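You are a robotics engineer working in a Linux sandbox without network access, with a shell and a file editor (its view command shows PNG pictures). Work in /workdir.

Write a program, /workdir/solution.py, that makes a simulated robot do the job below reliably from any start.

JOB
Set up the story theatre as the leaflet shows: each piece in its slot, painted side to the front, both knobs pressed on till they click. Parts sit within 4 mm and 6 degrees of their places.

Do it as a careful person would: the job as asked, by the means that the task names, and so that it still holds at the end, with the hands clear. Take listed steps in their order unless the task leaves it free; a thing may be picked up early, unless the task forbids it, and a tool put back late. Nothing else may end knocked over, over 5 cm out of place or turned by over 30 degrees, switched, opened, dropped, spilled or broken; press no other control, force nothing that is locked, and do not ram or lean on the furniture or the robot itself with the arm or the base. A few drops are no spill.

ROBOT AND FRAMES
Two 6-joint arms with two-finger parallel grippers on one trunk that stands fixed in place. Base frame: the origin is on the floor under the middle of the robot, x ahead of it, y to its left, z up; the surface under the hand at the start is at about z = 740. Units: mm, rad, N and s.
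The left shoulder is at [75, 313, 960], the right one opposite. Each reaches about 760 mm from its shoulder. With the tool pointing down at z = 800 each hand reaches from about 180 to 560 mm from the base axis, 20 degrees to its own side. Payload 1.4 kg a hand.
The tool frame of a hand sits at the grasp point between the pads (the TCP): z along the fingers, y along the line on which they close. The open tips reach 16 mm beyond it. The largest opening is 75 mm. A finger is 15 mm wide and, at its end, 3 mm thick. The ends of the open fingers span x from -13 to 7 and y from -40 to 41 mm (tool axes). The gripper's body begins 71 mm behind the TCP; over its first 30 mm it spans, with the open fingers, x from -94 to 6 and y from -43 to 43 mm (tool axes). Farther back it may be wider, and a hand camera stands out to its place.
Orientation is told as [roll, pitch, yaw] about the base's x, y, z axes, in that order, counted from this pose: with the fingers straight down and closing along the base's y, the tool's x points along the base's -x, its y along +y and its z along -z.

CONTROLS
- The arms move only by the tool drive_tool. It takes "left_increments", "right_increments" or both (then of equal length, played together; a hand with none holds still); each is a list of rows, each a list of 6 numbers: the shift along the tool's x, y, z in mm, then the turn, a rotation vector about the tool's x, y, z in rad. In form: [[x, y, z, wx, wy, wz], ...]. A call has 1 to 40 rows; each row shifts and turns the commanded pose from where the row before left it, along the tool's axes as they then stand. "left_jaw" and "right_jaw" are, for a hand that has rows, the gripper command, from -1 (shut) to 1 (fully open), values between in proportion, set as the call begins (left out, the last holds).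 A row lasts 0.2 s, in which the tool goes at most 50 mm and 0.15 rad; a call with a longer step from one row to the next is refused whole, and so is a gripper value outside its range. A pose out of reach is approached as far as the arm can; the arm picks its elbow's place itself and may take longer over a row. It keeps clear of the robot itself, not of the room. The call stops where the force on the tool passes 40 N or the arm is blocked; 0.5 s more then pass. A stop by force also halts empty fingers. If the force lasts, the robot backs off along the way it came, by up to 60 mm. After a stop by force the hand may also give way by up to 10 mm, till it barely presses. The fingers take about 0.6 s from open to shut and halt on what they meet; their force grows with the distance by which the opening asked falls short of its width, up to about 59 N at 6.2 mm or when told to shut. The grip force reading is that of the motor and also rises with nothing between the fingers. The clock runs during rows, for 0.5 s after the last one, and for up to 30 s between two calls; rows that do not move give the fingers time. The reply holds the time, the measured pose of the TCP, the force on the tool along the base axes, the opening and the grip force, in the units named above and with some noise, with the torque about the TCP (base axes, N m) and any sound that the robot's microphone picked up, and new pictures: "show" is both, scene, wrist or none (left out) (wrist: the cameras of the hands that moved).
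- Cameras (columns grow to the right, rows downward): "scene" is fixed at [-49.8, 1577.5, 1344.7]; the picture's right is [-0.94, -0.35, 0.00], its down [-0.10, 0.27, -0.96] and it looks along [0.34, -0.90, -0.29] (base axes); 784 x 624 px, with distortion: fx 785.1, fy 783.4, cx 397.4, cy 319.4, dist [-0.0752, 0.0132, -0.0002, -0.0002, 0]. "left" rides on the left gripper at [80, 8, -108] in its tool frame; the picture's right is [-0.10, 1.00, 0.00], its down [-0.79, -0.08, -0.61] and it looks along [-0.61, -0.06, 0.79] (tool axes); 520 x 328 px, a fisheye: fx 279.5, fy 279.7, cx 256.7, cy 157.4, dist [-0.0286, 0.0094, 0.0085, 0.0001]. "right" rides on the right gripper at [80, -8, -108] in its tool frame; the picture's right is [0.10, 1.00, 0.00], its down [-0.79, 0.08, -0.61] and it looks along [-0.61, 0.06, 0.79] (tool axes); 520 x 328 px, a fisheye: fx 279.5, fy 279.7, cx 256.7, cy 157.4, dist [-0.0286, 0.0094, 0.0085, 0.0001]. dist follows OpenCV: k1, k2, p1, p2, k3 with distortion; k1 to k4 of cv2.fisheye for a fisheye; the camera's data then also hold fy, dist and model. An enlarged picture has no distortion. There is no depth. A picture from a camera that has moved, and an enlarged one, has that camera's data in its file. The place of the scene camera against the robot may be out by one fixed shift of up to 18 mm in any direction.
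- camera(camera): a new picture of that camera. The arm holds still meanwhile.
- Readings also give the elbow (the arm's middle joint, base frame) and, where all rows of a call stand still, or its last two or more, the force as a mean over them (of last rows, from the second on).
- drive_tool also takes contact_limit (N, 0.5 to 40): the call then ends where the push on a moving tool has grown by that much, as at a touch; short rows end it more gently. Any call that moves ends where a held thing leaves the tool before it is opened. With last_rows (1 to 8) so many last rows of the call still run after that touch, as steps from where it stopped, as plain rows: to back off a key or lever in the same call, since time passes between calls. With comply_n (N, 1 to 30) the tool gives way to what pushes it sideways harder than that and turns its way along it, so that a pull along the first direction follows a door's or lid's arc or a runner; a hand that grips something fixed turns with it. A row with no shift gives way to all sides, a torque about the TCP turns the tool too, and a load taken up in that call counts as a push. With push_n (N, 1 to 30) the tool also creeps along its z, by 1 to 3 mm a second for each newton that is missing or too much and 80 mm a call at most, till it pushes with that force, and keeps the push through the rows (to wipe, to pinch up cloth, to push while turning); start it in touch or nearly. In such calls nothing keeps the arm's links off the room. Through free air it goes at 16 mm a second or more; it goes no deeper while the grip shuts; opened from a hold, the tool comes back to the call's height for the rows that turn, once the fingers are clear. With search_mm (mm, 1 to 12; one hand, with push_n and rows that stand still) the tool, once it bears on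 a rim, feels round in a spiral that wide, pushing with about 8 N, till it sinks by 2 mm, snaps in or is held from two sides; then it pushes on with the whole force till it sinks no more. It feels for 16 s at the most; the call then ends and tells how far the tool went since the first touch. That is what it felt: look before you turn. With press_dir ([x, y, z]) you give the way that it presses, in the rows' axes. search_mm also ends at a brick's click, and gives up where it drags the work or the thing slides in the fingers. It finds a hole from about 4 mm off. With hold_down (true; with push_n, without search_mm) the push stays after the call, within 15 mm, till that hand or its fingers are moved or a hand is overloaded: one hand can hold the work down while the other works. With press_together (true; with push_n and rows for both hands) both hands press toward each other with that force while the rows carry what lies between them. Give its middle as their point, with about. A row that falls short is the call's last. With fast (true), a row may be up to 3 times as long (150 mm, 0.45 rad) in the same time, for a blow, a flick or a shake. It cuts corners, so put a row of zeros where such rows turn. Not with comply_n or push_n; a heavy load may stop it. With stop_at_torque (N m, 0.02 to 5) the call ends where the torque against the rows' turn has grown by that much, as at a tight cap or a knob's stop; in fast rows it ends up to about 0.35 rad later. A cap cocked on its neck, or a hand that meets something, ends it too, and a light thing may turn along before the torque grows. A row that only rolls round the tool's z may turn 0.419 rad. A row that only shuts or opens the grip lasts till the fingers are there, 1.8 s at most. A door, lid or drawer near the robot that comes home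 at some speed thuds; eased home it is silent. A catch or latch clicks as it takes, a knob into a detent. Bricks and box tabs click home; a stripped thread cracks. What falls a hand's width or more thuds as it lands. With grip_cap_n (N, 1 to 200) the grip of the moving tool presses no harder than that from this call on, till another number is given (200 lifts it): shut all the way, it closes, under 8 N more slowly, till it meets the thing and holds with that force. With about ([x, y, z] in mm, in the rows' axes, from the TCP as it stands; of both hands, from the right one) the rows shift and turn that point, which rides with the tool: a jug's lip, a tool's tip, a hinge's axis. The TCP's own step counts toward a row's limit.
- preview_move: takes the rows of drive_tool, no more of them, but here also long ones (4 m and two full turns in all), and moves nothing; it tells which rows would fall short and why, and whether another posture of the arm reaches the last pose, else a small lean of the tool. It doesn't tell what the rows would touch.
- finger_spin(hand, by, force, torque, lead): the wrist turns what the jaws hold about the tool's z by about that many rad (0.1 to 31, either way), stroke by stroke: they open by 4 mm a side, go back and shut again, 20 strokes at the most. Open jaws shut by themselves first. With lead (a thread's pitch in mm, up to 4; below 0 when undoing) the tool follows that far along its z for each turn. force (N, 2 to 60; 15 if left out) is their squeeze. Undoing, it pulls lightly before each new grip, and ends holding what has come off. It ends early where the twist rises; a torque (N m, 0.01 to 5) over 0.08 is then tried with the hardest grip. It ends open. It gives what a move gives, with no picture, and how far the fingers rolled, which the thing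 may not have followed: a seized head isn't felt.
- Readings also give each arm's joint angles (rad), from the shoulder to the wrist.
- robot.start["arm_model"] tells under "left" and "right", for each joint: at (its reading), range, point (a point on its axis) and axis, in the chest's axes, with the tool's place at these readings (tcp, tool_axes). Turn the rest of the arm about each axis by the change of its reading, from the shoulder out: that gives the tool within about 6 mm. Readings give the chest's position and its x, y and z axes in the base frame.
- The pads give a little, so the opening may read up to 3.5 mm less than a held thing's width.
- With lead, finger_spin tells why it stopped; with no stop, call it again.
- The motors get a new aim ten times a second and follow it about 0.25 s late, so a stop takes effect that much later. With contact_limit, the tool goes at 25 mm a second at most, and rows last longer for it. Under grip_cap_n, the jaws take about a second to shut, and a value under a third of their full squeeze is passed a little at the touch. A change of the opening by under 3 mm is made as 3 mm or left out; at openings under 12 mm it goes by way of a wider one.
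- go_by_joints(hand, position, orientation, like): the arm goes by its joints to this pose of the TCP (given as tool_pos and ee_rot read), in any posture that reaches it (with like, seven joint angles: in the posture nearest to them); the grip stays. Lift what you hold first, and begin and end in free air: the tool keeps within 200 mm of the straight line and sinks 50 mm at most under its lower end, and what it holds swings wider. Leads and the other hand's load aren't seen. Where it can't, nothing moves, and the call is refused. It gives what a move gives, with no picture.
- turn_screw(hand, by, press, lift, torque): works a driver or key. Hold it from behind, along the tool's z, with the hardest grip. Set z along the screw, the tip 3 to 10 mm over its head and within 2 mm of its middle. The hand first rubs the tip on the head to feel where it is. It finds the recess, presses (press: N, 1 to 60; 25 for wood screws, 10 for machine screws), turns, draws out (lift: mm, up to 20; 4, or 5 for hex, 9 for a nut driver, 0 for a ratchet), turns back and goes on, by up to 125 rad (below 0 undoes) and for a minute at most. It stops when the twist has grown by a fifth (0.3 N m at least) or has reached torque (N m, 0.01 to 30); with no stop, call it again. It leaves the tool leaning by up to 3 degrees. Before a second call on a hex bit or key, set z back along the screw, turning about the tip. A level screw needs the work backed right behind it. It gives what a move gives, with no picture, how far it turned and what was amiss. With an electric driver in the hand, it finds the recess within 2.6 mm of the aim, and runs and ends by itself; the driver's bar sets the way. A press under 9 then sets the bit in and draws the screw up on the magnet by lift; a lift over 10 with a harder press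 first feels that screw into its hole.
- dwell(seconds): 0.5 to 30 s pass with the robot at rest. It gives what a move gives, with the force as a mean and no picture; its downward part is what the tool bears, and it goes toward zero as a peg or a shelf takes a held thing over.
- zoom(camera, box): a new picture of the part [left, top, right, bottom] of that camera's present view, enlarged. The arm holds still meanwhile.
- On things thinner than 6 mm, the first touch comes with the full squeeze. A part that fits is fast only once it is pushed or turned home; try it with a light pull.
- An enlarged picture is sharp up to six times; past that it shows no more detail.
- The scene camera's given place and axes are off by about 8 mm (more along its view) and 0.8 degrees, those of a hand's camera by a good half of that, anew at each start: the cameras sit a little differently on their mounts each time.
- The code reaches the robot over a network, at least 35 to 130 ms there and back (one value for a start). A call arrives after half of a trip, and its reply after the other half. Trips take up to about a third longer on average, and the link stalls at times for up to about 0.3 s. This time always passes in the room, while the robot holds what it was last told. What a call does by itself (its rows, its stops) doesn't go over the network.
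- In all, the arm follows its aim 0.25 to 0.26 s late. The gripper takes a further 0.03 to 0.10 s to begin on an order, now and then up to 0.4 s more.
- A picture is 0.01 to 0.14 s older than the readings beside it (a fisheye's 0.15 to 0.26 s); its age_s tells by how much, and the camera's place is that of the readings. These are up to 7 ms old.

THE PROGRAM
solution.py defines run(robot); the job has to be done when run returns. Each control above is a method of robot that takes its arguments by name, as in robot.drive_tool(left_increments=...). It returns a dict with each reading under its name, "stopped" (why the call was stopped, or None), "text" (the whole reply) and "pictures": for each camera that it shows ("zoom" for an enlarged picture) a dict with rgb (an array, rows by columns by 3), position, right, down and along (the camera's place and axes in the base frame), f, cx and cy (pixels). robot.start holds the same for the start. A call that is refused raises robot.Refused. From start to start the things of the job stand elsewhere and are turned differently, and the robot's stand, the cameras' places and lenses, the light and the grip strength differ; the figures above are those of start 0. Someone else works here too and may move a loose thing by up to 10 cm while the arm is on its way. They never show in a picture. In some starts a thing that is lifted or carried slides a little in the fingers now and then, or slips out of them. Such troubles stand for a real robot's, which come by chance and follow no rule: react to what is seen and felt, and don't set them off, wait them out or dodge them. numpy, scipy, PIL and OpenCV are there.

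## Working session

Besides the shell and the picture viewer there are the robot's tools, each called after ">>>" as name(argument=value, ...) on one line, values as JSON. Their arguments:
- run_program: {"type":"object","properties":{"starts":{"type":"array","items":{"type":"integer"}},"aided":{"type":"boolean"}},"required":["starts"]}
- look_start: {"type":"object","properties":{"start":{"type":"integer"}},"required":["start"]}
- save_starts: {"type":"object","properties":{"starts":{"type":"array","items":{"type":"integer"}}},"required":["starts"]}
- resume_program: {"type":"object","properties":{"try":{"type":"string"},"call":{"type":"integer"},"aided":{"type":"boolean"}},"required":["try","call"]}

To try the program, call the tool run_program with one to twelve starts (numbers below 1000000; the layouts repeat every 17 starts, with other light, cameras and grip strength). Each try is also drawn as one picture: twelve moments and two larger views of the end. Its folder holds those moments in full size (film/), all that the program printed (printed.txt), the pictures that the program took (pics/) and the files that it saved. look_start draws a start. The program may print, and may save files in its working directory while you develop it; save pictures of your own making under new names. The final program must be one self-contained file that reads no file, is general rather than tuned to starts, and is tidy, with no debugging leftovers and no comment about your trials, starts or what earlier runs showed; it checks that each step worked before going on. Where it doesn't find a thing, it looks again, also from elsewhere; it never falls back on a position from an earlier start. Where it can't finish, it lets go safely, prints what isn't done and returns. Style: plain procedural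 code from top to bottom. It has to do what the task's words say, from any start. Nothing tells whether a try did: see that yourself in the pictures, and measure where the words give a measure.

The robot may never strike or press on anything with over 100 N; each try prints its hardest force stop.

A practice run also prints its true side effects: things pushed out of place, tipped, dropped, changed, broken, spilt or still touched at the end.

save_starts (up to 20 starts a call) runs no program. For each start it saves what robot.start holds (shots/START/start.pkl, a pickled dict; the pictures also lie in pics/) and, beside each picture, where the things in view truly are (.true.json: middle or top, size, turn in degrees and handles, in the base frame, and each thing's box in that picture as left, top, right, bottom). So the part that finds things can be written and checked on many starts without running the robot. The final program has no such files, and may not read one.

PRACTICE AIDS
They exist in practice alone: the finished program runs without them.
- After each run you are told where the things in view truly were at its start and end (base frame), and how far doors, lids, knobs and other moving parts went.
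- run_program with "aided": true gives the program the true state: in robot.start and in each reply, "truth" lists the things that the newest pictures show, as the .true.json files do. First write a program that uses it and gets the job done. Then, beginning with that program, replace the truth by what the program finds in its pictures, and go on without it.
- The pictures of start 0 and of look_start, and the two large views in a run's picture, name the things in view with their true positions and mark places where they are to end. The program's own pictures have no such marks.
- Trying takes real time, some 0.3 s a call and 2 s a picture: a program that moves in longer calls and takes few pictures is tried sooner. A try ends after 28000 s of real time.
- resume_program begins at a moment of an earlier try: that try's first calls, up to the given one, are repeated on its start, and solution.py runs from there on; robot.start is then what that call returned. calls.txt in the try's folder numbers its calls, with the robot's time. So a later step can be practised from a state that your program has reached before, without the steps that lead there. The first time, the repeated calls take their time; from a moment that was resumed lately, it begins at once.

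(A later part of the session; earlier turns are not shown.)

```bash
cd /workdir && cat src/g_find.py
```

```text
# ---------------------------------------------------------------- finding things

COLOURS = {'table': (0.05, 0.14), 'wall': (-0.03, -0.02), 'green': (-0.22, -0.52), 'wood': (0.22, -0.42),
           'cream': (0.06, -0.18), 'blue': (-0.55, 0.55), 'yellow': (0.22, -1.5), 'red': (1.3, -0.3),
           'leaf': (-0.5, -1.2), 'sky': (-0.22, 0.1)}  # log(red / green), log(blue / green)
# how far a fallen part may be tipped about its x axis, in degrees
TUMBLES = {**dict.fromkeys(SLOTS, (0, 25, 50, 70, 90, 105, -25, -50, -70, -90, -105)), 'arch': (0, 90),
           **dict.fromkeys(PILLARS, (0, 40, 60, 77, 90, 103)), **dict.fromkeys(KNOBS, (0, 90))}
CELL, CORNER = 4, np.array([100, -760])  # the plan of the table: mm a cell, and its first cell


def colour_classes(view):
    """Each pixel's nearest colour, as its place in COLOURS; -1 where it is too dark to tell."""
    if 'classes' not in view:
        rgb = cv2.GaussianBlur(view['rgb'].astype(np.float32), (0, 0), 0.8) + 8
        chroma = np.log(rgb[..., ::2] / rgb[..., 1:2])
        classes = norm(chroma[:, :, None] - np.float32(list(COLOURS.values()))).argmin(2)
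        view['classes'] = np.where((rgb.max(2) < 85) & (norm(chroma) < 0.45), -1, classes)
    return view['classes']


def plan_of(view, height):
    """The colours that the view shows on a level plane, as a mask for each."""
    cells = CORNER + CELL * np.stack(np.meshgrid(np.arange(180), np.arange(380)), 2)
    uv = pixels(view, np.dstack([cells, np.full(cells.shape[:2], height)]))
    seen = in_picture(view, uv)
    u, v = np.int32(uv * seen[..., None] + 0.5).transpose(2, 0, 1)
    classes = np.where(seen, colour_classes(view)[v, u], -1)
    return {colour: np.float32(classes == i) for i, colour in enumerate(COLOURS)}


def likely_places(view, colour, height, size, count=2):
    """Poses where a rectangle of this colour, with another colour round it, fits the view best."""
    plan = plan_of(view, height)
    evidence = 2 * plan[colour] - sum(plan.values())
    reach = int(norm(size) / 2 / CELL) + 6
    offsets = CELL * np.stack(np.meshgrid(*[np.arange(-reach, reach + 1)] * 2), 2)
    turns, scores = np.arange(0, np.pi, 5 * DEG), []
    for turn in turns:
        beyond = (np.abs(offsets @ pose(rz=turn)[:2, :2]) - np.array(size) / 2).max(2)
        body, ring = np.float32(beyond < 0), np.float32((beyond > 4) & (beyond < 20))
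        scores.append(cv2.filter2D(0.6 * evidence + 0.4 * plan[colour], -1, body / body.sum(), borderType=0) +
                      cv2.filter2D(0.5 * plan['table'] - plan[colour], -1, ring / ring.sum(), borderType=0))
    scores, places = np.array(scores), []
    for _ in range(count):
        k, row, column = np.unravel_index(scores.argmax(), scores.shape)
        if scores[k, row, column] > 0.35:
            places.append(pose(*(CORNER + CELL * np.array([column, row])), height, rz=turns[k]))
        scores[:, max(row - 10, 0):row + 11, max(column - 10, 0):column + 11] = -1
    return places


def find_carrier(view, name):
    """Seek the stage, the board or the tray anywhere in this view."""
    model, at, trials = MODELS[name], AT[name], []
    colour = {'stage': 'green', 'board': 'wood', 'tray': 'cream'}[name]
    for T in likely_places(view, colour, CARRIERS[name], (model['high'] - model['low'])[:2], 1):
        for turn in np.arange(0, 2 * np.pi, np.pi if name == 'stage' else np.pi / 2):
            x, P = STATE['x'].copy(), STATE['P'].copy()
            x[at] = *T[:2, 3], yaw_of(T) + turn
            P[at], P[:, at] = 0, 0
            P[at, at] = np.diag([500, 500, 2.0]) ** 2
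            trials.append(trial_fit(view, name, group(name), [], x, P, slack(8, 8, 8, 2.5, 2.5, 3)))
    share, x, P = max(trials, key=lambda trial: trial[0], default=(0, None, None))
    note('find', view, name, [round(t[0], 2) for t in trials])
    if share > 0.55:
        STATE.update(x=x, P=P)
        STATE['found'].add(name)
    refresh(view)
    return share > 0.55


def visible(view, points, scene):
    """Which points the view's camera has in sight."""
    eye = view['T'][:3, 3]
    nearer = points + 2 * (eye - points) / norm(eye - points)[:, None]
    return in_picture(view, pixels(view, points), 8) & ~hidden(eye, nearer, scene)


def viewpoint(hand, points, distance, toward=(0, 0, 1), keep_off=(), seed=0):
    """A tool pose from which this hand's camera sees the points, if it can be from that side and distance; or None."""
    random, middle, now = np.random.default_rng(seed + 4 * STATE['troubles']), points.mean(0), true_joints(hand)
    lens, toward, poses, options = STATE['lens'][hand], np.array(toward) / norm(toward), [where(hand)], []
    for way in toward + random.normal(0, 0.6, (2500, 3)):
        sight_line = pose(rx=random.uniform(-0.25, 0.25), ry=-random.uniform(0.17, 0.42))
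        T = pose(ry=math.atan2(norm(way[:2]), way[2]), rz=math.atan2(way[1], way[0])) @ \
            pose(z=distance * random.uniform(0.95, 1.5) ** 2, rz=random.uniform(-np.pi, np.pi)) @ DOWN @ sight_line.T
        poses.append(shifted(T @ pose(*-lens['seat'][:3, 3]), middle))
    for T in poses:
        q, margin = posture(hand, T)
        way = apply(T, lens['seat'][:3, 3]) - middle
        aside = 1 - (T[:3, :3] @ lens['seat'][:3, 2]) @ -way / norm(way)
        if margin > 0.1 and way[2] > 0.25 * norm(way) and abs(T[1, 3]) < 600:
            options.append((way @ toward / norm(way) - 0.7 * abs(math.log(norm(way) / distance)) - aside -
                            0.06 * norm(q - now) + 0.08 * (T is poses[0]), q, T))
    boxes = boxes_of(things(riders(hand)) + robot_parts(OTHER[hand]) + list(keep_off) + [(ROOM, np.eye(4))])
    scene, best = things() + robot_parts(OTHER[hand]), []
    for score, q, T in sorted(options, key=lambda option: -option[0]):
        if len(best) < 25 and clearance(arm_points(hand, q, load=group(hand)), boxes) > 35:
            seen = visible(dict(lens, T=T @ lens['seat']), points, scene + arm_parts(hand, q, read_gap(hand))[1:4])
            best.append((score + 1.5 * seen.mean(), T))
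    return max(best, key=lambda option: option[0], default=(0, None))[1]


def lookouts(hand):
    """Tool poses high over the table that differ in every joint."""
    s = SIDE[hand]
    return [pose(x, s * y, 1010, s * roll * DEG, -tilt * DEG, s * yaw * DEG) @ DOWN for x, y, roll, tilt, yaw in (
        (300, 330, 0, 15, 0), (330, 170, 0, 10, -50), (340, 260, -15, 0, 55), (290, 400, 0, 3, -10),
        (380, 120, -10, 20, -20), (390, 420, 0, 20, 10))]


def find_table_edge(view):
    """The line x = a + b y along the table's near edge, if this view shows enough of it."""
    plan = plan_of(view, TABLE)
    table = cv2.erode(plan['table'], np.ones((3, 3), np.uint8))
    rows = np.flatnonzero(table.any(1))
    first = table[rows].argmax(1)
    y, x = CORNER[1] + CELL * rows, CORNER[0] + CELL * (first - 2)
    keep = (np.abs(y) < 400) & (x < 420) & (plan['wood'][rows, np.maximum(first - 5, 0)] > 0)
    if keep.sum() > 40:
        slope, offset = theilslopes(x[keep], y[keep], method='joint')[:2]
        STATE['edge'] = offset, slope


def inside_table(points):
    """How far the points lie behind the table's near edge."""
    return points[..., 0] - STATE['edge'][0] - STATE['edge'][1] * points[..., 1]


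def support_at(xy):
    """The carrier or the table under a point, and the height of its top; a carrier's very rim doesn't count."""
    for name in STATE['found']:
        if (np.abs(apply(inv(where(name)), (*xy, 0))[:2]) < MODELS[name]['high'][:2] - 4).all():
            return name, CARRIERS[name]
    return 'table', TABLE


def loose_fit(view, name, guess, spread):
    """Fit the arch or a knob, standing near a guess; gives how well its edges and its colour are met, and the pose."""
    guess = pose(*guess[:2, 3], support_at(guess[:2, 3])[1], rz=yaw_of(guess))
    T, share, _ = fit([view], group(name), guess, slack(*spread, 0.7, 0.3, 0.3, 3), things([name]))
    model = MODELS[name]
    body = apply(T, 0.85 * model['points'] + 0.15 * (model['low'] + model['high']) / 2)
    seen = visible(view, body, things([name]) + placed(view['robot'], view['T']))
    u, v = np.int32(pixels(view, body[seen]) + 0.5).T
    coloured = np.sum(colour_classes(view)[v, u] == list(COLOURS).index(LOOSE[name])) / max(seen.sum(), 0.6 * len(body))
    note('loose', view, name, share, coloured, seen.mean(), T[:3, 3])
    return share * min(coloured / 0.4, 1), T


def find_loose(view, name, least=0.6):
    """Seek the arch or a knob, standing upright, where it was and then anywhere in this view."""
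    refresh(view)
    found = [loose_fit(view, name, where(name), (3, 3))] if name in STATE['on'] else []
    if not found or found[0][0] < 0.8:
        mask = cv2.morphologyEx(np.uint8(plan_of(view, 760)[LOOSE[name]]), cv2.MORPH_CLOSE, np.ones((3, 3), np.uint8))
        count, labels = cv2.connectedComponents(mask)
        for label in range(1, count):
            cells = np.float32(CORNER + CELL * np.argwhere(labels == label)[:, ::-1])
            middle, size, turn = cv2.minAreaRect(cells)
            if (150 < max(size) < 330 and min(size) < 90) if name == 'arch' else (8 < min(size) and max(size) < 50):
                guess = pose(*middle, rz=(turn + 90 * (size[1] > size[0])) * DEG)
                found.append(loose_fit(view, name, guess, (8 + max(270 - max(size), 0) / 2 * (name == 'arch'), 8)))
    others = [where(other) for other in KNOBS if other != name and other in STATE['on']]
    found = [(share, T) for share, T in found if share > least and all(gap_between(T, other)[0] > 15 for other in others)]
    if found:
        T = max(found, key=lambda option: option[0])[1]
        put(name, support_at(T[:2, 3])[0], T)
    return bool(found)


def sight_carriers(view):
    return [name for name in sorted(STATE['found']) if sight(view, name)]


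def new_edges(view):
    """For each of eight directions, how near each pixel is to an edge that no known thing accounts for."""
    eye, size = view['T'][:3, 3], view['f'] / 300
    covered, known = np.zeros((2, *view['rgb'].shape[:2]), np.uint8)
    for model, T in things(CARRIERS) + placed(view['robot'], view['T']):
        for solid in model['solids']:
            corners = apply(T @ solid['T'], [(*xy, z) for xy in solid['polygon'] for z in solid['span']])
            if ((corners - eye) @ view['T'][:3, 2]).min() > 20:
                cv2.fillConvexPoly(covered, cv2.convexHull(np.int32(pixels(view, corners))), 1)
    for name in STATE['found']:
        for u, v in np.int32(pixels(view, apply(where(name), MODELS[name]['edges'][:, :3]))):
            cv2.circle(known, (u, v), round(2.3 * size), 1, -1)
    covered = cv2.dilate(covered, np.ones((int(3 * size), int(3 * size)), np.uint8))
    nearness = 1 / (1 + (distances_from_edges(view['rgb'], (covered | known) == 0) / (2.5 * size)) ** 2)
    return np.where(covered > 0, np.float32(0.3), nearness)


def edge_evidence(views, name, T, shifts):
    """How well a part at T, moved by each of the shifts, lies on new edges."""
    total = np.zeros(len(shifts))
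    for view in views:
        rows = seen_edges(view, group(name), T, [], 60)
        if len(rows):
            uv = pixels(view, np.float32(apply(T, rows[:, :3]) + shifts[:, None]))
            inner = in_picture(view, uv)
            u, v = np.int32(uv * inner[..., None] + 0.5).transpose(2, 0, 1)
            total += np.where(inner, view['new'][direction_of(edge_motion(view, T, rows)[1]), v, u], 0.2).mean(1)
    return total / len(views)


def at_rest(name, T):
    """A seen pose made to lie level and on what is under it, if it nearly does."""
    model, up = MODELS[name], T[2, :3]
    middle = pose(*(model['low'] + model['high']) / 2)
    if np.abs(up).max() > math.cos(5 * DEG):
        T = T @ middle @ twist(np.r_[0, 0, 0, np.cross(np.round(up), up)]) @ inv(middle)
    above = min(point[2] - support_at(point[:2])[1] for point in apply(T, model['points']))
    return shifted(T, (0, 0, -above * (abs(above) < 5)))


def find_fallen(views, name, near, reach):
    """Seek a part that may lie or lean in any way round a point."""
    model, guesses, found = MODELS[name], [], []
    for view in views:
        view['new'] = new_edges(refresh(view))
    middle, steps = (model['low'] + model['high']) / 2, np.arange(-reach, reach, 4)
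    spots = np.array([(x, y, support_at(near + (x, y))[1] - TABLE) for x in steps for y in steps if math.hypot(x, y) < reach])
    for tilt in TUMBLES[name]:
        for yaw in np.linspace(0, 2 * np.pi, int(norm(model['high'] - middle) * 0.7) + 12, endpoint=False):
            T = pose(*near, rx=tilt * DEG, rz=yaw) @ pose(*-middle)
            T[2, 3] += TABLE - apply(T, model['points'])[:, 2].min()
            scores = edge_evidence(views, name, T, spots)
            guesses.append((scores.max(), shifted(T, spots[scores.argmax()])))
    guesses += [(1, where(carrier) @ local) for carrier, local in [('stage', seat_of(name)), *[HOMES.get(name)] * (name in HOMES)]]
    tried = []
    for _, guess in sorted(guesses, key=lambda guess: -guess[0]):
        if len(tried) < 12 and all(gap_between(guess, T)[0] > 12 or gap_between(guess, T)[1] > 0.3 for T in tried):
            tried.append(guess)
            T = guess
            for size in (1, 0.4):
                T, share, _ = fit(views, group(name), T, spread_about_middle(name, 3, 3, 3, 9, 9, 9) * size**2, things())
            found.append((share * edge_evidence(views, name, T, np.zeros((1, 3)))[0], T))
            note('  guess', round(share, 2), round(found[-1][0], 2), dg(untwist(T)))
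    score, T = max(found, key=lambda option: option[0])
    note('fallen', name, score, T[:3, 3], T[2, :3])
    if score > 0.35:
        put(name, support_at(apply(T, middle)[:2])[0], at_rest(name, T))
        STATE['fallen'].add(name)
    return score > 0.35


def ring_round(point, radius):
    return np.c_[oval(*point, radius, sides=12), np.full(12, TABLE + 25)]


def search_views(near):
    """Pictures of the table round a point, if one is given, and then of all of it, from the empty hands."""
    hands = sorted((hand for hand in SIDE if not riders(hand)), key=lambda hand: near is not None and near[1] * SIDE[hand] < 0)
    places = [] if near is None else [(hands[0], 0), (hands[0], 1), (hands[-1], 2)]
    for hand, index in places + [(hand, index) for index in (3, 7, 6, 8, 4, 5) for hand in hands]:
        if index < 3:
            toward = ((-0.1, 0.3, 1), (-0.2, -0.4, 1), (-0.6, 0, 1))[index]
            T = viewpoint(hand, ring_round(near, 90), 310, toward, seed=index)
        else:
            T = lookouts(hand)[index - 3]
        if T is None:
            continue
        try:
            make_room(hand, [T])
            travel(hand, T, 30)
        except Trouble:
            continue
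        yield look(hand)


def seek_carrier(name):
    """Look from one place after another till a carrier is found."""
    for view in search_views(where(name)[:2, 3] if name in STATE['found'] else None):
        for other in sorted(STATE['found'] - {name}):
            sight(view, other)
        if name in STATE['found'] and sight(view, name) or find_carrier(view, name):
            return
    raise Trouble(f'the {name} is nowhere to be seen')


def seek_part(name):
    """Look from one place after another till a lost part is found: first round where it was last, then farther."""
    if name in STATE['on']:
        return
    checkpoint('seek ' + name)
    near, close, wide = STATE['lost'][name][:2, 3], [], []
    STATE['fallen'].discard(name)
    for view in search_views(near):
        sight_carriers(view)
        wide.append(view)
        if name in LOOSE and find_loose(view, name, 0.7):
            return
        if len(wide) <= 3:
            close.append(look(view['hand'], ring_round(near, 140)))
            if len(close) > 1 and find_fallen(close, name, near, 120):
                return
        if len(wide) in (3, 7) and find_fallen(wide[-3:], name, near, 280):
            return
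    raise Trouble(f'the {name} is nowhere to be seen')


def survey():
    """Find everything, and learn the arms' errors by seeing the carriers from several postures."""
    STATE['on'].update(HOMES)
    seen_fingers = {hand: sight_fingers(look(hand)) for hand in SIDE}
    for hand, own in (('left', 'board'), ('right', 'tray')):
        for index, T in enumerate(lookouts(hand)[:4]):
            make_room(hand, [T])
            travel(hand, T, 30)
            view = look(hand)
            seen_fingers[hand] = seen_fingers[hand] or sight_fingers(view)
            for name in (own, 'stage'):
                if name not in STATE['found'] or not sight(view, name):
                    find_carrier(view, name)
            if index and own in STATE['found']:
                find_table_edge(view)
            for name in LOOSE if 'tray' in STATE['found'] else ():
                find_loose(view, name)
    for name in CARRIERS:
        if name not in STATE['found']:
            seek_carrier(name)
    for name in LOOSE:
        STATE['lost'][name] = where('tray') @ pose(y=-40)
        seek_part(name)
    STATE.setdefault('edge', (points_of(things())[:, 0].min() - 10, 0))
    note(STATE['edge'], {n: dg(untwist(where(n)))[[0, 1, 5]].round() for n in (*CARRIERS, 'arch', *KNOBS)})
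```

```bash
cd /workdir && sed -n 1,300p src/h_job.py
```

```text
# ---------------------------------------------------------------- taking and letting go

# where the pads go (x, z), the thickness there, and in how many turns about z the part looks the same
GRIPS = {'hare': (2, 16, 8, 1), 'duck': (0, 15, 8, 1), 'sheep': (1, 19, 8, 1), 'barn': (0, 30, 8, 1),
         'gate': (0, 22, 8, 1), 'tree': (0, 56, 8, 1), 'backdrop': (0, 75, 8, 1),
         'left curtain': (2, 70, 8, 1), 'right curtain': (-2, 70, 8, 1), 'arch': (0, 30, 12, 2),
         **dict.fromkeys(PILLARS, (0, 90, 22, 4)), **dict.fromkeys(KNOBS, (0, 11, 21, 12))}
TABS = {**{name: (slot[2], 8) for name, slot in SLOTS.items()}, **dict.fromkeys(PILLARS, (14, 14))}
DEPTHS = {**dict.fromkeys(TABS, TAB), 'arch': PEG_TOP - SHOULDER, **dict.fromkeys(KNOBS, PEG_TOP - SHOULDER - 16)}
PADS = pose(2, 0, -10)  # the tool, seen from the middle of its pads
SPARE = 16  # how much wider than a part the fingers open


def seat_of(name):
    """Where a part belongs, in the stage's frame."""
    if name in SLOTS:
        return pose(*SLOTS[name][:2])
    x = {'left': -122, 'right': 122, 'arch': 0}[name.split()[0]]
    return pose(x, -56, 0 if name in PILLARS else SHOULDER + 16 * (name in KNOBS))


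def goal_of(name):
    """Where a part belongs; of its look-alike turns, the one that is nearest to how it is now."""
    goal, step = where('stage') @ seat_of(name), 2 * np.pi / GRIPS[name][3]
    return goal @ pose(rz=step * round(yaw_of(inv(goal) @ where(name)) / step))


def misfit(name):
    return untwist(inv(goal_of(name)) @ where(name))


def end_heights(name):
    """How far both ends of a part are above their places."""
    half = {'arch': 122, 'backdrop': 80}.get(name, 0)
    return apply(inv(goal_of(name)) @ where(name), [(-half, 0, 0), (half, 0, 0)])[:, 2]


def sunk(name, left):
    """Whether a part is in its slot or on its pegs, with less than this left to go."""
    off = misfit(name)
    return end_heights(name).max() < left and off[2] > -6 and norm(off[:2]) < 10 and norm(off[3:]) < 0.3


def engaged(name):
    return sunk(name, DEPTHS[name] - 3)


def seated(name):
    return name in STATE['clicked'] if name in KNOBS else sunk(name, 3)


def backed_off(name, G):
    """The tool pose, in the part's frame, where the fingers are just clear of the part."""
    points = apply(inv(G), MODELS[name]['points'])
    between = points[(points[:, 0] < 20) & (points[:, 0] > points[:, 2] - 45)]
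    return G @ pose(z=between[:, 2].min() - 26)


def fixed_boxes(*without):
    return boxes_of(things(without) + [(ROOM, np.eye(4))])


def pose_worth(hand, name, T, G, boxes, gaps=None):
    """How well the hand reaches the part at T with grasp G, shut and open to these gaps; below 0 if it doesn't.

    A hand that already holds the part makes do with less reach and room to spare."""
    (q, margin), (least_margin, least_room) = posture(hand, T @ G), (0.03, 0) if holder(name) == hand else (0.06, 2.5)
    if margin < least_margin:
        return -1
    (width, opening), near = gaps or (GRIPS[name][2], GRIPS[name][2] + SPARE), T @ backed_off(name, G)
    margin = min(margin, *(posture(hand, P)[1] + 0.03 for P in (shifted(T @ G, (0, 0, 55)), near)))
    sweep = finger_parts(T @ G, width) + finger_parts(T @ G, (width + opening) / 2) + finger_parts(near, opening)
    room = clearance(np.r_[arm_points(hand, q, opening), points_of(sweep + [(PALM, near), (CAMERA, near)])], boxes)
    return min(margin, 0.35) + min(room, 8) / 80 if margin > least_margin and room > least_room else -1


def seating_worth(hand, name, T, G, boxes):
    """As pose_worth, but the part must also have room to be tilted into its slot."""
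    worth = pose_worth(hand, name, T, G, boxes)
    return min(worth, max(corners_to_lead(hand, name, T, G), default=[-1])[0]) if worth > 0 and name in TABS else worth


def top_grasps(hand, name, goal, rate, tilts=range(-48, 25, 6)):
    """The grasps from above by which this hand brings a part to a goal, or to a look-alike turn of it."""
    x, z, width, turns = GRIPS[name]
    boxes, own, random = fixed_boxes(name), boxes_of(group(name)), np.random.default_rng(STATE['troubles'])
    angles, ups = np.arange(max(turns, 2)) * 2 * np.pi / max(turns, 2), (0, 12, 24) if z > 50 else (0, 3)
    for tilt, up, aside in itertools.product(tilts, ups, (0, -30, -55, -80, 30, 55, 80) if name == 'backdrop' else (0,)):
        grasps = {angle: pose(x + aside, 0, z + up, ry=tilt * DEG, rz=angle) @ DOWN @ PADS for angle in angles}
        ends = {angle: rate(hand, name, goal, G, boxes) for angle, G in grasps.items()
                if clearance(points_of([(PALM, G), (CAMERA, G)]), own) > 8}
        for angle in ends:
            last, turn = max((worth - 0.01 * abs(wrap(other - angle)), other - angle) for other, worth in ends.items()
                             if other == angle or turns > 1)
            if last > 0:
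                worth = last - abs(tilt + 12) / 250 - 0.1 * up / ups[-1] - abs(aside) / 500
                yield dict(hand=hand, G=grasps[angle], width=width, opening=width + SPARE, goal=goal @ pose(rz=turn), last=last,
                           worth=worth + 0.04 * STATE['troubles'] * random.random(), tilt=tilt, up=up + aside / 100)


def seating_grasps(name, hands=SIDE):
    return [grasp for hand in hands for grasp in top_grasps(hand, name, where('stage') @ seat_of(name), seating_worth)]


def choose_grasp(name, T, grasps, least=0):
    """Of these grasps the best one that reaches the part at T at least so well, or None."""
    boxes = fixed_boxes(name)
    if name in STATE['fallen']:
        T = shifted(T, (0, 0, 1.5))
        grasps = [dict(grasp, G=grasp['G'] @ pose(z=-back), worth=grasp['worth'] - back / 25)
                  for grasp in grasps for back in (0, 2.5, 4.5)]
    grasps = [dict(grasp, first=pose_worth(grasp['hand'], name, T, grasp['G'], boxes)) for grasp in grasps]
    best = max((grasp for grasp in grasps if grasp['first'] > least), key=lambda grasp: grasp['worth'] + 0.5 * grasp['first'],
               default=None)
    if best: note('grasp', best['hand'], name, [round(best.get(k, 0), 2) for k in ('worth', 'tilt', 'up', 'first', 'last')])
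    return best


def holds(name):
    """Where a part can be pinched at all: frames with y along the line of closing, and the width there."""
    model = MODELS[name]
    if name in PILLARS:
        return [(pose(z=z, rz=turn), 22) for z in (15, 28, 40, 51, 62) for turn in (0, np.pi / 2)]
    if name in KNOBS:
        return [(pose(z=10, rz=turn * DEG), 21) for turn in range(0, 180, 30)] + [(pose(z=11, rx=np.pi / 2), 22)]
    if name == 'arch':
        return [(pose(x, 0, 8, rx=turn), width) for x in (-100, 100) for turn, width in ((np.pi / 2, 16), (0, 22))]
    outline = np.concatenate([surface_points(solid, 1) for solid in model['solids']])[:, ::2]
    ends = [outline[(outline @ way).argmax()] - 7 * np.array(way) for way in oval(0, 0, 1, sides=8)]
    found = [(pose(x, 0, z), 8) for x, z in ends]
    for angle in np.arange(0, np.pi, 15 * DEG):
        along, across = (outline @ pose(rz=angle)[:2, :2]).T
        for at in np.arange(across.min() + 3, across.max() - 3, 6):
            strips = [along[np.abs(across - at - aside) < 6] for aside in (0, -2, 2)]
            ends = np.array([(strip.min(), strip.max()) for strip in strips])
            if np.ptp(ends, axis=0).max() < 1.1 and 5 < np.ptp(ends[0]) < 60:
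                found.append((pose(ry=-angle) @ pose(ends[0].mean(), 0, at, rz=np.pi / 2), np.ptp(ends[0])))
    return found


def stray_grasps(name):
    """Ways to pick a part up just as it lies, the best first."""
    boxes, own, T, options = fixed_boxes(name), boxes_of(group(name)), shifted(where(name), (0, 0, 1.5)), []
    skin = KDTree(np.concatenate([surface_points(solid, 1.5) for solid in MODELS[name]['solids']]))
    random = np.random.default_rng(STATE['troubles'])
    for (hold, width), turn, flip in itertools.product(holds(name), range(0, 360, 15), (0, np.pi)):
        tips = hold @ pose(ry=turn * DEG) @ pose(rz=flip)
        slant = math.acos(np.clip(-(T @ tips)[2, 2], -1, 1))
        for hand in SIDE if slant < 65 * DEG else ():
            for depth, spare in itertools.product((8, 5, 2.8, 1, 1 - 5 * math.sin(slant)), (SPARE, 9)):
                G = tips @ pose(z=depth - 16)
                if apply(T @ G, (0, 0, 16))[2] < support_at(apply(T @ G, (0, 0, 16))[:2])[1] + 2.5:
                    continue
                worth = pose_worth(hand, name, T, G, boxes, (width, width + spare))
                if worth > 0 and skin.query(finger_skin(G, width + 4), distance_upper_bound=2)[0].min() > 1.4 and \
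                        clearance(points_of([(PALM, G), (CAMERA, G)]), own) > 8:
                    worth += min(depth, 4) / 20 + spare / 100 - slant / 4 + 0.05 * STATE['troubles'] * random.random()
                    options.append(dict(hand=hand, G=G, width=width, opening=width + spare, worth=worth))
                    break
    return sorted(options, key=lambda grasp: -grasp['worth'])


def check_part(hand, name):
    """Look whether a part is still where it was; if not, give up this approach."""
    parent, view = STATE['on'][name][0], look(hand)
    if parent == 'table':
        sight_carriers(view)
    elif parent in CARRIERS and not sight(view, parent) and name not in LOOSE:
        raise Trouble(f'the {parent} is not where it had been', parent)
    before = where(name)
    if name in STATE['fallen'] or parent in (*SIDE, 'stage'):
        seen = any(sight_thing([view], name, spread_about_middle(name, size, size, size, 2, 2, 2), 0.5) for size in (1.5, 5))
        if not holder(name):
            put(name, parent, at_rest(name, where(name)))
    elif name in LOOSE:
        seen = find_loose(view, name, 0.5)
    else:
        seen = sight_thing([view], name, slack(0.5, 0.3, 0.3, 0.3, 0.3, 0.5), 0.4)
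    if not seen:
        if not holder(name):
            lose(name)
        raise Trouble(f'the {name} is not where it had been', *{parent} & set(CARRIERS))
    step = 2 * np.pi / GRIPS[name][3]
    put(name, STATE['on'][name][0], where(name) @ pose(rz=step * round(yaw_of(inv(where(name)) @ before) / step)))
    if gap_between(before, where(name))[0] > 7:
        raise Trouble(f'the {name} has moved')


def grip(name, grasp):
    """Close a hand on a part."""
    hand, G, width, near = grasp['hand'], grasp['G'], grasp['width'], backed_off(name, grasp['G'])
    make_room(hand, [where(name) @ G, where(name) @ near])
    travel(hand, where(name) @ near, 6, grasp['opening'])
    check_part(hand, name)
    settle(hand, where(name) @ near, 3, 2)
    try:
        if slide(hand, where(name) @ G @ pose(z=-3), 8)['stopped']:
            raise Trouble(f'the fingers met something on the way to the {name}')
        check_part(hand, name)
        settle(hand, where(name) @ G, 1.6, 3)
        note('at grasp', de(where(name) @ G, where(hand)))
        set_jaw(hand, 0)
        note('shut', read_gap(hand), de(where(name) @ G, where(hand)))
        if not width - 4 < read_gap(hand) < width + 3:
            set_jaw(hand, grasp['opening'])
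            raise Trouble(f'the grip on the {name} is wrong')
    except Trouble:
        slide(hand, where(hand) @ inv(G) @ near)
        raise
    off = untwist(inv(where(name) @ G) @ where(hand))
    put(name, hand, where(hand) @ inv(G @ twist(off * (1, 0, 1, 0, 1, 0))))
    STATE['width'][hand] = read_gap(hand) + 1
    STATE['fallen'].discard(name)


def take(name, grasp):
    """Grip a part and lift it so high that it comes clear even if it slides, unless it only has to be pressed home."""
    parent, hand = STATE['on'][name][0], grasp['hand']
    stays = parent == 'stage' and engaged(name)
    grip(name, grasp)
    if parent in CARRIERS:
        disturb(parent, 1)
    if not stays:
        slide(hand, shifted(where(hand), (0, 0, 55)), 3.5)
        note('lifted', forces(hand), read_gap(hand), STATE['reply']['stopped'])


def release(hand, name):
    """Open the fingers and draw them back."""
    G = inv(where(name)) @ where(hand)
    set_jaw(hand, STATE['width'][hand] + SPARE - 2)
    note('opened', de(where(name) @ G, where(hand)))
    settle(hand, where(name) @ G, 3, 1)
    slide(hand, where(name) @ backed_off(name, G), 6)


def let_go(hand, name, parent):
    put(name, parent, where(name))
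    release(hand, name)
    if parent in CARRIERS:
        disturb(parent, 1)


def tool_for(name, T):
    """The tool pose that brings the held part to T."""
    return T @ inv(STATE['on'][name][1])


def sight_held(views, name):
    """See how a part sits between the fingers, in which it may have slid and turned."""
    (hand, local), turns = STATE['on'][name], 0.1 if name in KNOBS else 1
    downward = -where(hand)[2, :3] * (1, 0, 1)
    for size, slid, least in ((0.7, 0, 0.65), (2, 0, 0.5), (6, 0, 0.5), (12, 0, 0.5), (7, 18, 0.6), (7, 32, 0.6),
                              (7, 46, 0.6))[name not in KNOBS:]:
        STATE['on'][name] = hand, shifted(local, slid * downward)
        about_pads = adjoint(inv(STATE['on'][name][1]) @ inv(PADS))
        spread = slack(size, 0.4, size, 0.8 * turns, 1.5 * size * turns, 0.8 * turns)
        if sight_thing(views, name, about_pads @ spread @ about_pads.T, least):
            return
    STATE['on'][name] = hand, local
    raise Trouble(f'the {name} is not seen in the fingers')


def free_spots(name, parents, tilt=np.eye(4)):
    """Poses in which a part, tilted so, has room on the tray or the table; on each, the roomiest and nearest first."""
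    points, now = apply(tilt, MODELS[name]['points']), where(name)[:3, 3]
    for parent in parents:
        fittings = [(dict(solids=MODELS[parent]['solids'][:-1]), where(parent))] if parent == 'tray' else []
        boxes, spots, given = boxes_of(things([name, parent]) + fittings), [], np.zeros((1, 3))
        grid = [range(-120, 121, 10)] * 2 if parent == 'tray' else [range(240, 561, 20), range(-520, 521, 40)]
        for x, y, yaw in itertools.product(*grid, (0,) if name in KNOBS else range(-90, 90, 15)):
            T = pose(*apply(where(parent), (x, y, TABLE * (parent == 'table') - points[:, 2].min())), rz=yaw * DEG)
            room = min(clearance(apply(T, points), boxes), inside_table(apply(T, points)).min() - 10, 30)
            if room > 6:
                spots.append((room - norm(T[:3, 3] - now) / 50, T @ tilt))
        for _, T in sorted(spots, key=lambda spot: -spot[0]):
            if norm(given - T[:3, 3]).min() > 35:
                given = np.r_[given, [T[:3, 3]]]
                yield T


def set_down(hand, name, T):
    """Lower the held part onto the table or a carrier, and let go."""
    make_room(hand, [tool_for(name, T)])
    travel(hand, tool_for(name, shifted(T, (0, 0, 30))), 5)
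    sight_carriers(look(hand))
    slide(hand, tool_for(name, shifted(T, (0, 0, 4))), 5)
    press(hand, 2, rest=10)
    let_go(hand, name, support_at(T[:2, 3])[0])
    if name not in LOOSE or not find_loose(look(hand), name):
        lose(name)


def move_to_spot(name, spots):
    """Stand the arch or a knob on the first of these spots that a hand can bring it to; tells whether there was one.

    A knob that lies on its side is set down leaning, and rights itself."""
    leans = (-24, 24) if name in KNOBS and where(name)[2, 2] < 0.8 else (0,)
```

```bash
cd /workdir && sed -n 301,600p src/h_job.py
```

```text
    for T in spots:
        grasps = [grasp for hand in SIDE for lean in leans for grasp in top_grasps(
            hand, name, T @ pose(z=abs(lean) / 6, ry=lean * DEG), pose_worth, range(-48 - abs(lean), 25 + 2 * abs(lean), 6))]
        grasp = choose_grasp(name, where(name), grasps)
        if grasp:
            take(name, grasp)
            set_down(grasp['hand'], name, grasp['goal'])
            seek_part(name)
            return True
    return False


def put_away(hand, name):
    """Lay a held part down where it has room, on the side that keeps the fingers pointing down."""
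    G, boxes, width = inv(STATE['on'][name][1]), fixed_boxes(name), STATE['width'][hand]
    sides = [pose(rx=a * DEG, ry=b * DEG) for a, b in ((0, 0), (90, 0), (-90, 0), (0, 90), (0, -90))]
    for tilt in sorted(sides, key=lambda side: (side @ G)[2, 2])[:2]:
        for T in free_spots(name, ['tray', 'table'], tilt):
            for turned in (T, T @ inv(tilt) @ pose(rz=np.pi) @ tilt):
                if pose_worth(hand, name, shifted(turned, (0, 0, 4)), G, boxes, (width, width + SPARE)) > 0.2:
                    return set_down(hand, name, turned)
    raise Trouble(f'the {name} cannot be set down anywhere')


def empty_hands():
    for hand in SIDE:
        for name in riders(hand):
            if engaged(name):
                let_go(hand, name, 'stage')
            else:
                put_away(hand, name)


def hands_apart(held, width, grasp):
    """Whether both hands can hold a part at once and open round it without touching each other."""
    hands = [(held, width), (grasp['G'], grasp['width'])]
    skins = [np.r_[finger_skin(G, gap), finger_skin(G, gap + SPARE)] for G, gap in hands]
    parts = [[(PALM, G), (CAMERA, G)] + finger_parts(G, gap + SPARE) for G, gap in hands]
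    return min(clearance(points_of(own), boxes_of(other[:2])) for own, other in zip(parts, parts[::-1])) > 12 and \
        KDTree(skins[0]).query(skins[1], distance_upper_bound=6)[0].min() > 5


def meeting_place(giver, name, held, width, grasps):
    """A pose in the air where the other hand can take a held part by one of these grasps, and that grasp; or None."""
    taker, random, boxes = OTHER[giver], np.random.default_rng(STATE['troubles']), fixed_boxes(name)
    grasps = [grasp for grasp in sorted(grasps, key=lambda grasp: -grasp['worth'])
              if grasp['hand'] == taker and hands_apart(held, width, grasp)][:12]
    poses = [twist(np.r_[random.uniform((300, -130, 960), (460, 130, 1060)), turn])
             for turn in Rotation.random(3000 if grasps else 1, random).as_rotvec()]
    poses = [(margin, T) for margin, T in ((posture(giver, T @ held)[1], T) for T in poses) if margin > 0.2]
    options = [(min(margin, posture(taker, T @ grasp['G'])[1], 0.4) + 0.5 * grasp['worth'], T, grasp)
               for (margin, T), grasp in itertools.product(poses, grasps)]
    for _, T, grasp in sorted(options, key=lambda option: -option[0])[:150]:
        giving = [posture(giver, T @ G) for G in (held, backed_off(name, held))]
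        taking = [posture(taker, T @ G) for G in (grasp['G'], backed_off(name, grasp['G']))]
        if min(margin for _, margin in giving + taking) > 0.15:
            arms = [arm_parts(giver, giving[0][0], width + SPARE), arm_parts(taker, taking[0][0], grasp['width'] + SPARE)]
            points = [points_of(arm[:4] + arm[5:]) for arm in arms]
            apart = min(clearance(own, boxes_of(other[:2] + other[4:])) for own, other in zip(points, arms[::-1]))
            if apart > 12 and clearance(np.r_[(*points, apply(T, MODELS[name]['points']))], boxes) > 30:
                return T, grasp
    return None


def take_as_it_lies(name, grasps=(), otherwise=None):
    """Pick a part up so that the other hand can take it over by one of these grasps; failing that, in any way."""
    strays = stray_grasps(name)
    if not strays and not otherwise:
        lose(name)
        raise Trouble(f'the {name} is out of reach')
    passable = (stray for stray in strays[:60] if meeting_place(stray['hand'], name, stray['G'], stray['width'], grasps))
    take(name, next(passable, otherwise or strays[0]))


def hand_over(name):
    """Pass a part to the other hand, which takes it by a grasp that seats it."""
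    giver = holder(name)
    sight_held([look(giver)], name)
    meeting = meeting_place(giver, name, inv(STATE['on'][name][1]), STATE['width'][giver], seating_grasps(name, [OTHER[giver]]))
    if not meeting:
        put_away(giver, name)
        raise Trouble(f'the {name} cannot be handed over')
    T, grasp = meeting
    note('meeting', dg(untwist(T)), grasp['tilt'], grasp['up'], grasp['last'])
    make_room(giver, [tool_for(name, T)], 40)
    travel(giver, tool_for(name, T), 10)
    grip(name, grasp)
    release(giver, name)
    park(giver)


# ---------------------------------------------------------------- fitting a part into its place

def watch(hand, name, poses):
    """Bring the other hand's camera to where it sees the held part's place, clear of the arm at these part poses."""
    marks = [(x, -4, z) for x in np.array([-0.9, 0.9]) * MODELS[name]['low'][0] for z in (1, 8, 14, 20, 28)]
    arms = [part for T in poses for part in arm_parts(hand, posture(hand, tool_for(name, T))[0], read_gap(hand))]
    marks = np.r_[apply(poses[0], marks), apply(poses[1], marks)]
    for seed, (aside, front, distance) in enumerate(((0.5, 1, 240), (0.5, 1, 300), (1, 0.3, 260), (1, 0, 360))):
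        T = viewpoint(OTHER[hand], marks, distance, where('stage')[:3, :3] @ (aside * SIDE[hand], -front, 0.7), arms, seed)
        if T is not None and route(OTHER[hand], posture(OTHER[hand], T)[0]):
            return travel(OTHER[hand], T, 30)


def surroundings(name):
    """Points round a part and its place, for an enlarged picture."""
    corners = np.array(list(itertools.product(*zip(MODELS[name]['low'] - 25, MODELS[name]['high'] + 25))))
    return np.r_[apply(where(name), corners), apply(goal_of(name), corners * (1, 1, 0) - (0, 0, 40 * (name not in TABS)))]


def stage_views(hand, name):
    """Pictures of a part and its place from both hands. A knob goes by the arch, which sways with the pillars."""
    views, level = [look(hand), look(OTHER[hand], surroundings(name))], -100
    if name in KNOBS:
        level = SHOULDER + 0.5
        disturb('stage', 2)
    return [view for view in views if sight(view, 'stage', [name], level)]


def measure(hand, name):
    """See the held part and what it goes onto."""
    views = stage_views(hand, name)
    if not views:
        raise Trouble('the stage is not where it had been', 'stage')
    sight_held(views, name)
    note('measured', name, dg(misfit(name)))


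def leaning(name, goal, corner, lean, dip, inset_x, inset_y, height=0.0):
    """The part's pose with one corner of its tab lowest, at this height over a point within the slot's corner."""
    half = np.array(TABS[name]) / 2
    tip = np.r_[half * corner, -TAB]
    return goal @ pose(*(half - (inset_x, inset_y)) * corner, height, -corner[1] * lean, corner[0] * dip) @ pose(*-tip)


def corners_to_lead(hand, name, goal, G):
    """Ways to tilt a part over its slot that have room and are in reach: worth, corner, lean and dip."""
    boxes, options, spare = fixed_boxes(name, 'stage'), [], 0.5 if holder(name) == hand else 1
    homeward = np.clip((STATE['stage place'][:2] - where('stage')[:2, 3]) @ goal[:2, :2], -10, 10)
    rises = (2.6, 2.3) if name in PILLARS else (7 if name == 'backdrop' else 3.2, 2.6)
    for corner, size in itertools.product(itertools.product((1, -1), repeat=2), (1, 0.7)):
        dip, lean = size * np.arctan(np.array(rises) / TABS[name])
        q, margin = posture(hand, leaning(name, goal, corner, lean, dip, -8, -8) @ G)
        if margin > 0.05 * spare:
            room = clearance(arm_points(hand, q, GRIPS[name][2], [(MODELS[name], inv(G))]), boxes)
            worth = size * (min(margin, 0.35) + min(room, 25) / 250 + homeward @ corner / 1000)
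            options += [(worth, corner, lean, dip)] * int(room > 6 * spare)
    return sorted(options, reverse=True)


def insert_tab(hand, name, attempt):
    """Set a corner of the tab into the slot, slide it against the slot's end and then its side, and stand it up.

    Tells whether it got that far."""
    options = corners_to_lead(hand, name, goal_of(name), inv(STATE['on'][name][1]))
    if not options:
        raise Trouble(f'no room to tilt the {name}')
    _, corner, lean, dip = options[(attempt // 2 + STATE['troubles']) % len(options)]
    aim, tip = np.array([lean, dip, 3.5, 2.8]), np.r_[np.array(TABS[name]) / 2 * corner, -TAB]

    def tool(*key):
        return tool_for(name, leaning(name, goal_of(name), corner, *key))

    def tip_at():
        """How far the leading corner is within the slot's end and its side, and above the stage."""
        return (apply(inv(goal_of(name)) @ where(name), tip) - tip * (1, 1, 0)) * (-corner[0], -corner[1], 1)

    def shift_aim(by, rows=5):
        moves = [inv(tool(*aim)) @ tool(*(aim + np.array(by) * i / rows)) for i in range(1, rows + 1)]
        aim[:] += by
        reply = press(hand, 1.5, moves, 2)
        note(' key', aim[2:], tip_at(), dg(misfit(name))[3:], forces(hand), reply['stopped'])

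    def push_to_wall(axis):
        for _ in range(4):
            left = tip_at()[axis] + 1
            if left < 0.3 or aim[2 + axis] < -30:
                break
            shift_aim(-np.eye(4)[2 + axis] * min(3 + 1.5 * left, 10))

    make_room(hand, [tool(lean, dip, -8, -8), tool(lean, 0, -8, -8)], 12)
    slide(hand, tool(*aim, 9), 8)
    sight(look(hand), 'stage')
    slide(hand, tool(*aim, 1.5), 3)
    settle(hand, tool(*aim, 1), 1.2, 3)
    note('corner', corner, lean / DEG, tip_at())
    for _ in range(4):
        height = tip_at()[2]
        shift_aim((0, 0, 0, 0))
        if height - 0.5 < tip_at()[2] < -0.3:
            break
    push_to_wall(0)
    shift_aim((0, -dip, 0, 0), 8)
    push_to_wall(1)
    disturb('stage', 2)
    measure(hand, name)
    note('  true', tip_at())
    if tip_at()[:2].min() < -1.5:
        return False
    for axis in np.flatnonzero(tip_at()[:2] > 1.5):
        push_to_wall(axis)
    shift_aim((-lean / 2, 0, -aim[2] / 2, 0), 6)
    shift_aim((-lean / 2, 0, -aim[2] / 2, -aim[3] / 3), 6)
    shift_aim((0, 0, -aim[2], -aim[3]))
    disturb('stage', 2)
    return True


def catch_peg(hand, name, attempt):
    """Bring a hole just over its peg, by sight, and lower it lightly; later attempts aim a little aside.

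    The arch goes on one end after the other."""
    caught = end_heights(name) < DEPTHS[name] - 3
    lead = (1 if caught[0] else -1) if caught.any() else (-1, 1)[attempt // 2 % 2]
    aside = apply(pose(rz=2.4 * attempt + STATE['troubles']), (0.9 * math.sqrt(max(attempt - 2, 0)), 0, 0))

    def over(height):
        goal = goal_of(name)
        if name == 'arch':
            rise = -7 - height if caught.any() else 7
            goal = goal @ pose(lead * 122, ry=lead * rise / 244) @ pose(-lead * 122)
        return tool_for(name, shifted(goal, aside + (0, 0, DEPTHS[name] + height)))

    slide(hand, over(5), 4)
    measure(hand, name)
    slide(hand, over(2), 2)
    settle(hand, over(1.5), 0.7, 5)
    note('over', lead, caught, de(over(1.5), where(hand)))
    for _ in range(3):
        height = misfit(name)[2]
        reply = press(hand, 1.5, rest=8)
        note(' peck', dg(misfit(name)), forces(hand), reply['stopped'])
        if height - 0.5 < misfit(name)[2] < DEPTHS[name] + 4:
            break
    disturb('stage', 1)


def press_home(hand, name, force):
    """Push a part down in its place, upright and rocking a little."""
    now, upright = where(hand), shifted(goal_of(name), (0, 0, misfit(name)[2]))
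    moves = [inv(now) @ blend(now, tool_for(name, upright), i / 3) for i in (1, 2, 3)]
    moves += [inv(now) @ tool_for(name, upright @ pose(3 * math.sin(t), 3 * math.sin(2 * t)))
              for t in np.linspace(0, 2 * np.pi, 13)[1:]]
    reply = press(hand, force, moves, 3)
    note('pressed', dg(misfit(name)), forces(hand), reply['stopped'])
    disturb('stage', 1.5)


def press_till_click(hand, name):
    """Push a knob down its peg, harder and harder, keeping it upright over its place."""
    for force in (6, 10, 14, 18, 22, 26, 29):
        if seated(name) or norm(misfit(name)[:2]) > 12 or misfit(name)[2] < -3.5:
            break
        now, upright = where(hand), tool_for(name, shifted(goal_of(name), (0, 0, misfit(name)[2])))
        STATE['heard'] = ''
        reply = press(hand, force, [inv(now) @ blend(now, upright, i / 3) for i in (1, 2, 3)], 7)
        note('knob', force, dg(misfit(name)), forces(hand), reply['stopped'])
        if 'snap' in STATE['heard'] or 'click' in STATE['heard']:
            STATE['clicked'].add(name)


def fit_part(hand, name):
    """Get the held part into its place and press it home; one that sticks half way is left to settle."""
    presses = 0
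    for attempt in range(10):
        if name in TABS and not engaged(name):
            if misfit(name)[2] < TAB + 4:
                slide(hand, shifted(where(hand), (0, 0, TAB + 8 - misfit(name)[2])), 4)
            if insert_tab(hand, name, attempt) and not engaged(name):
                press_home(hand, name, 5)
        if engaged(name):
            presses += 1
            if name in KNOBS:
                press_till_click(hand, name)
            else:
                press_home(hand, name, 3 + 3 * presses)
        elif name not in TABS:
            catch_peg(hand, name, attempt)
        if name in STATE['clicked']:
            return
        measure(hand, name)
        if seated(name) or presses > 2 and engaged(name):
            return
    raise Trouble(f'the {name} does not go into its place')
```

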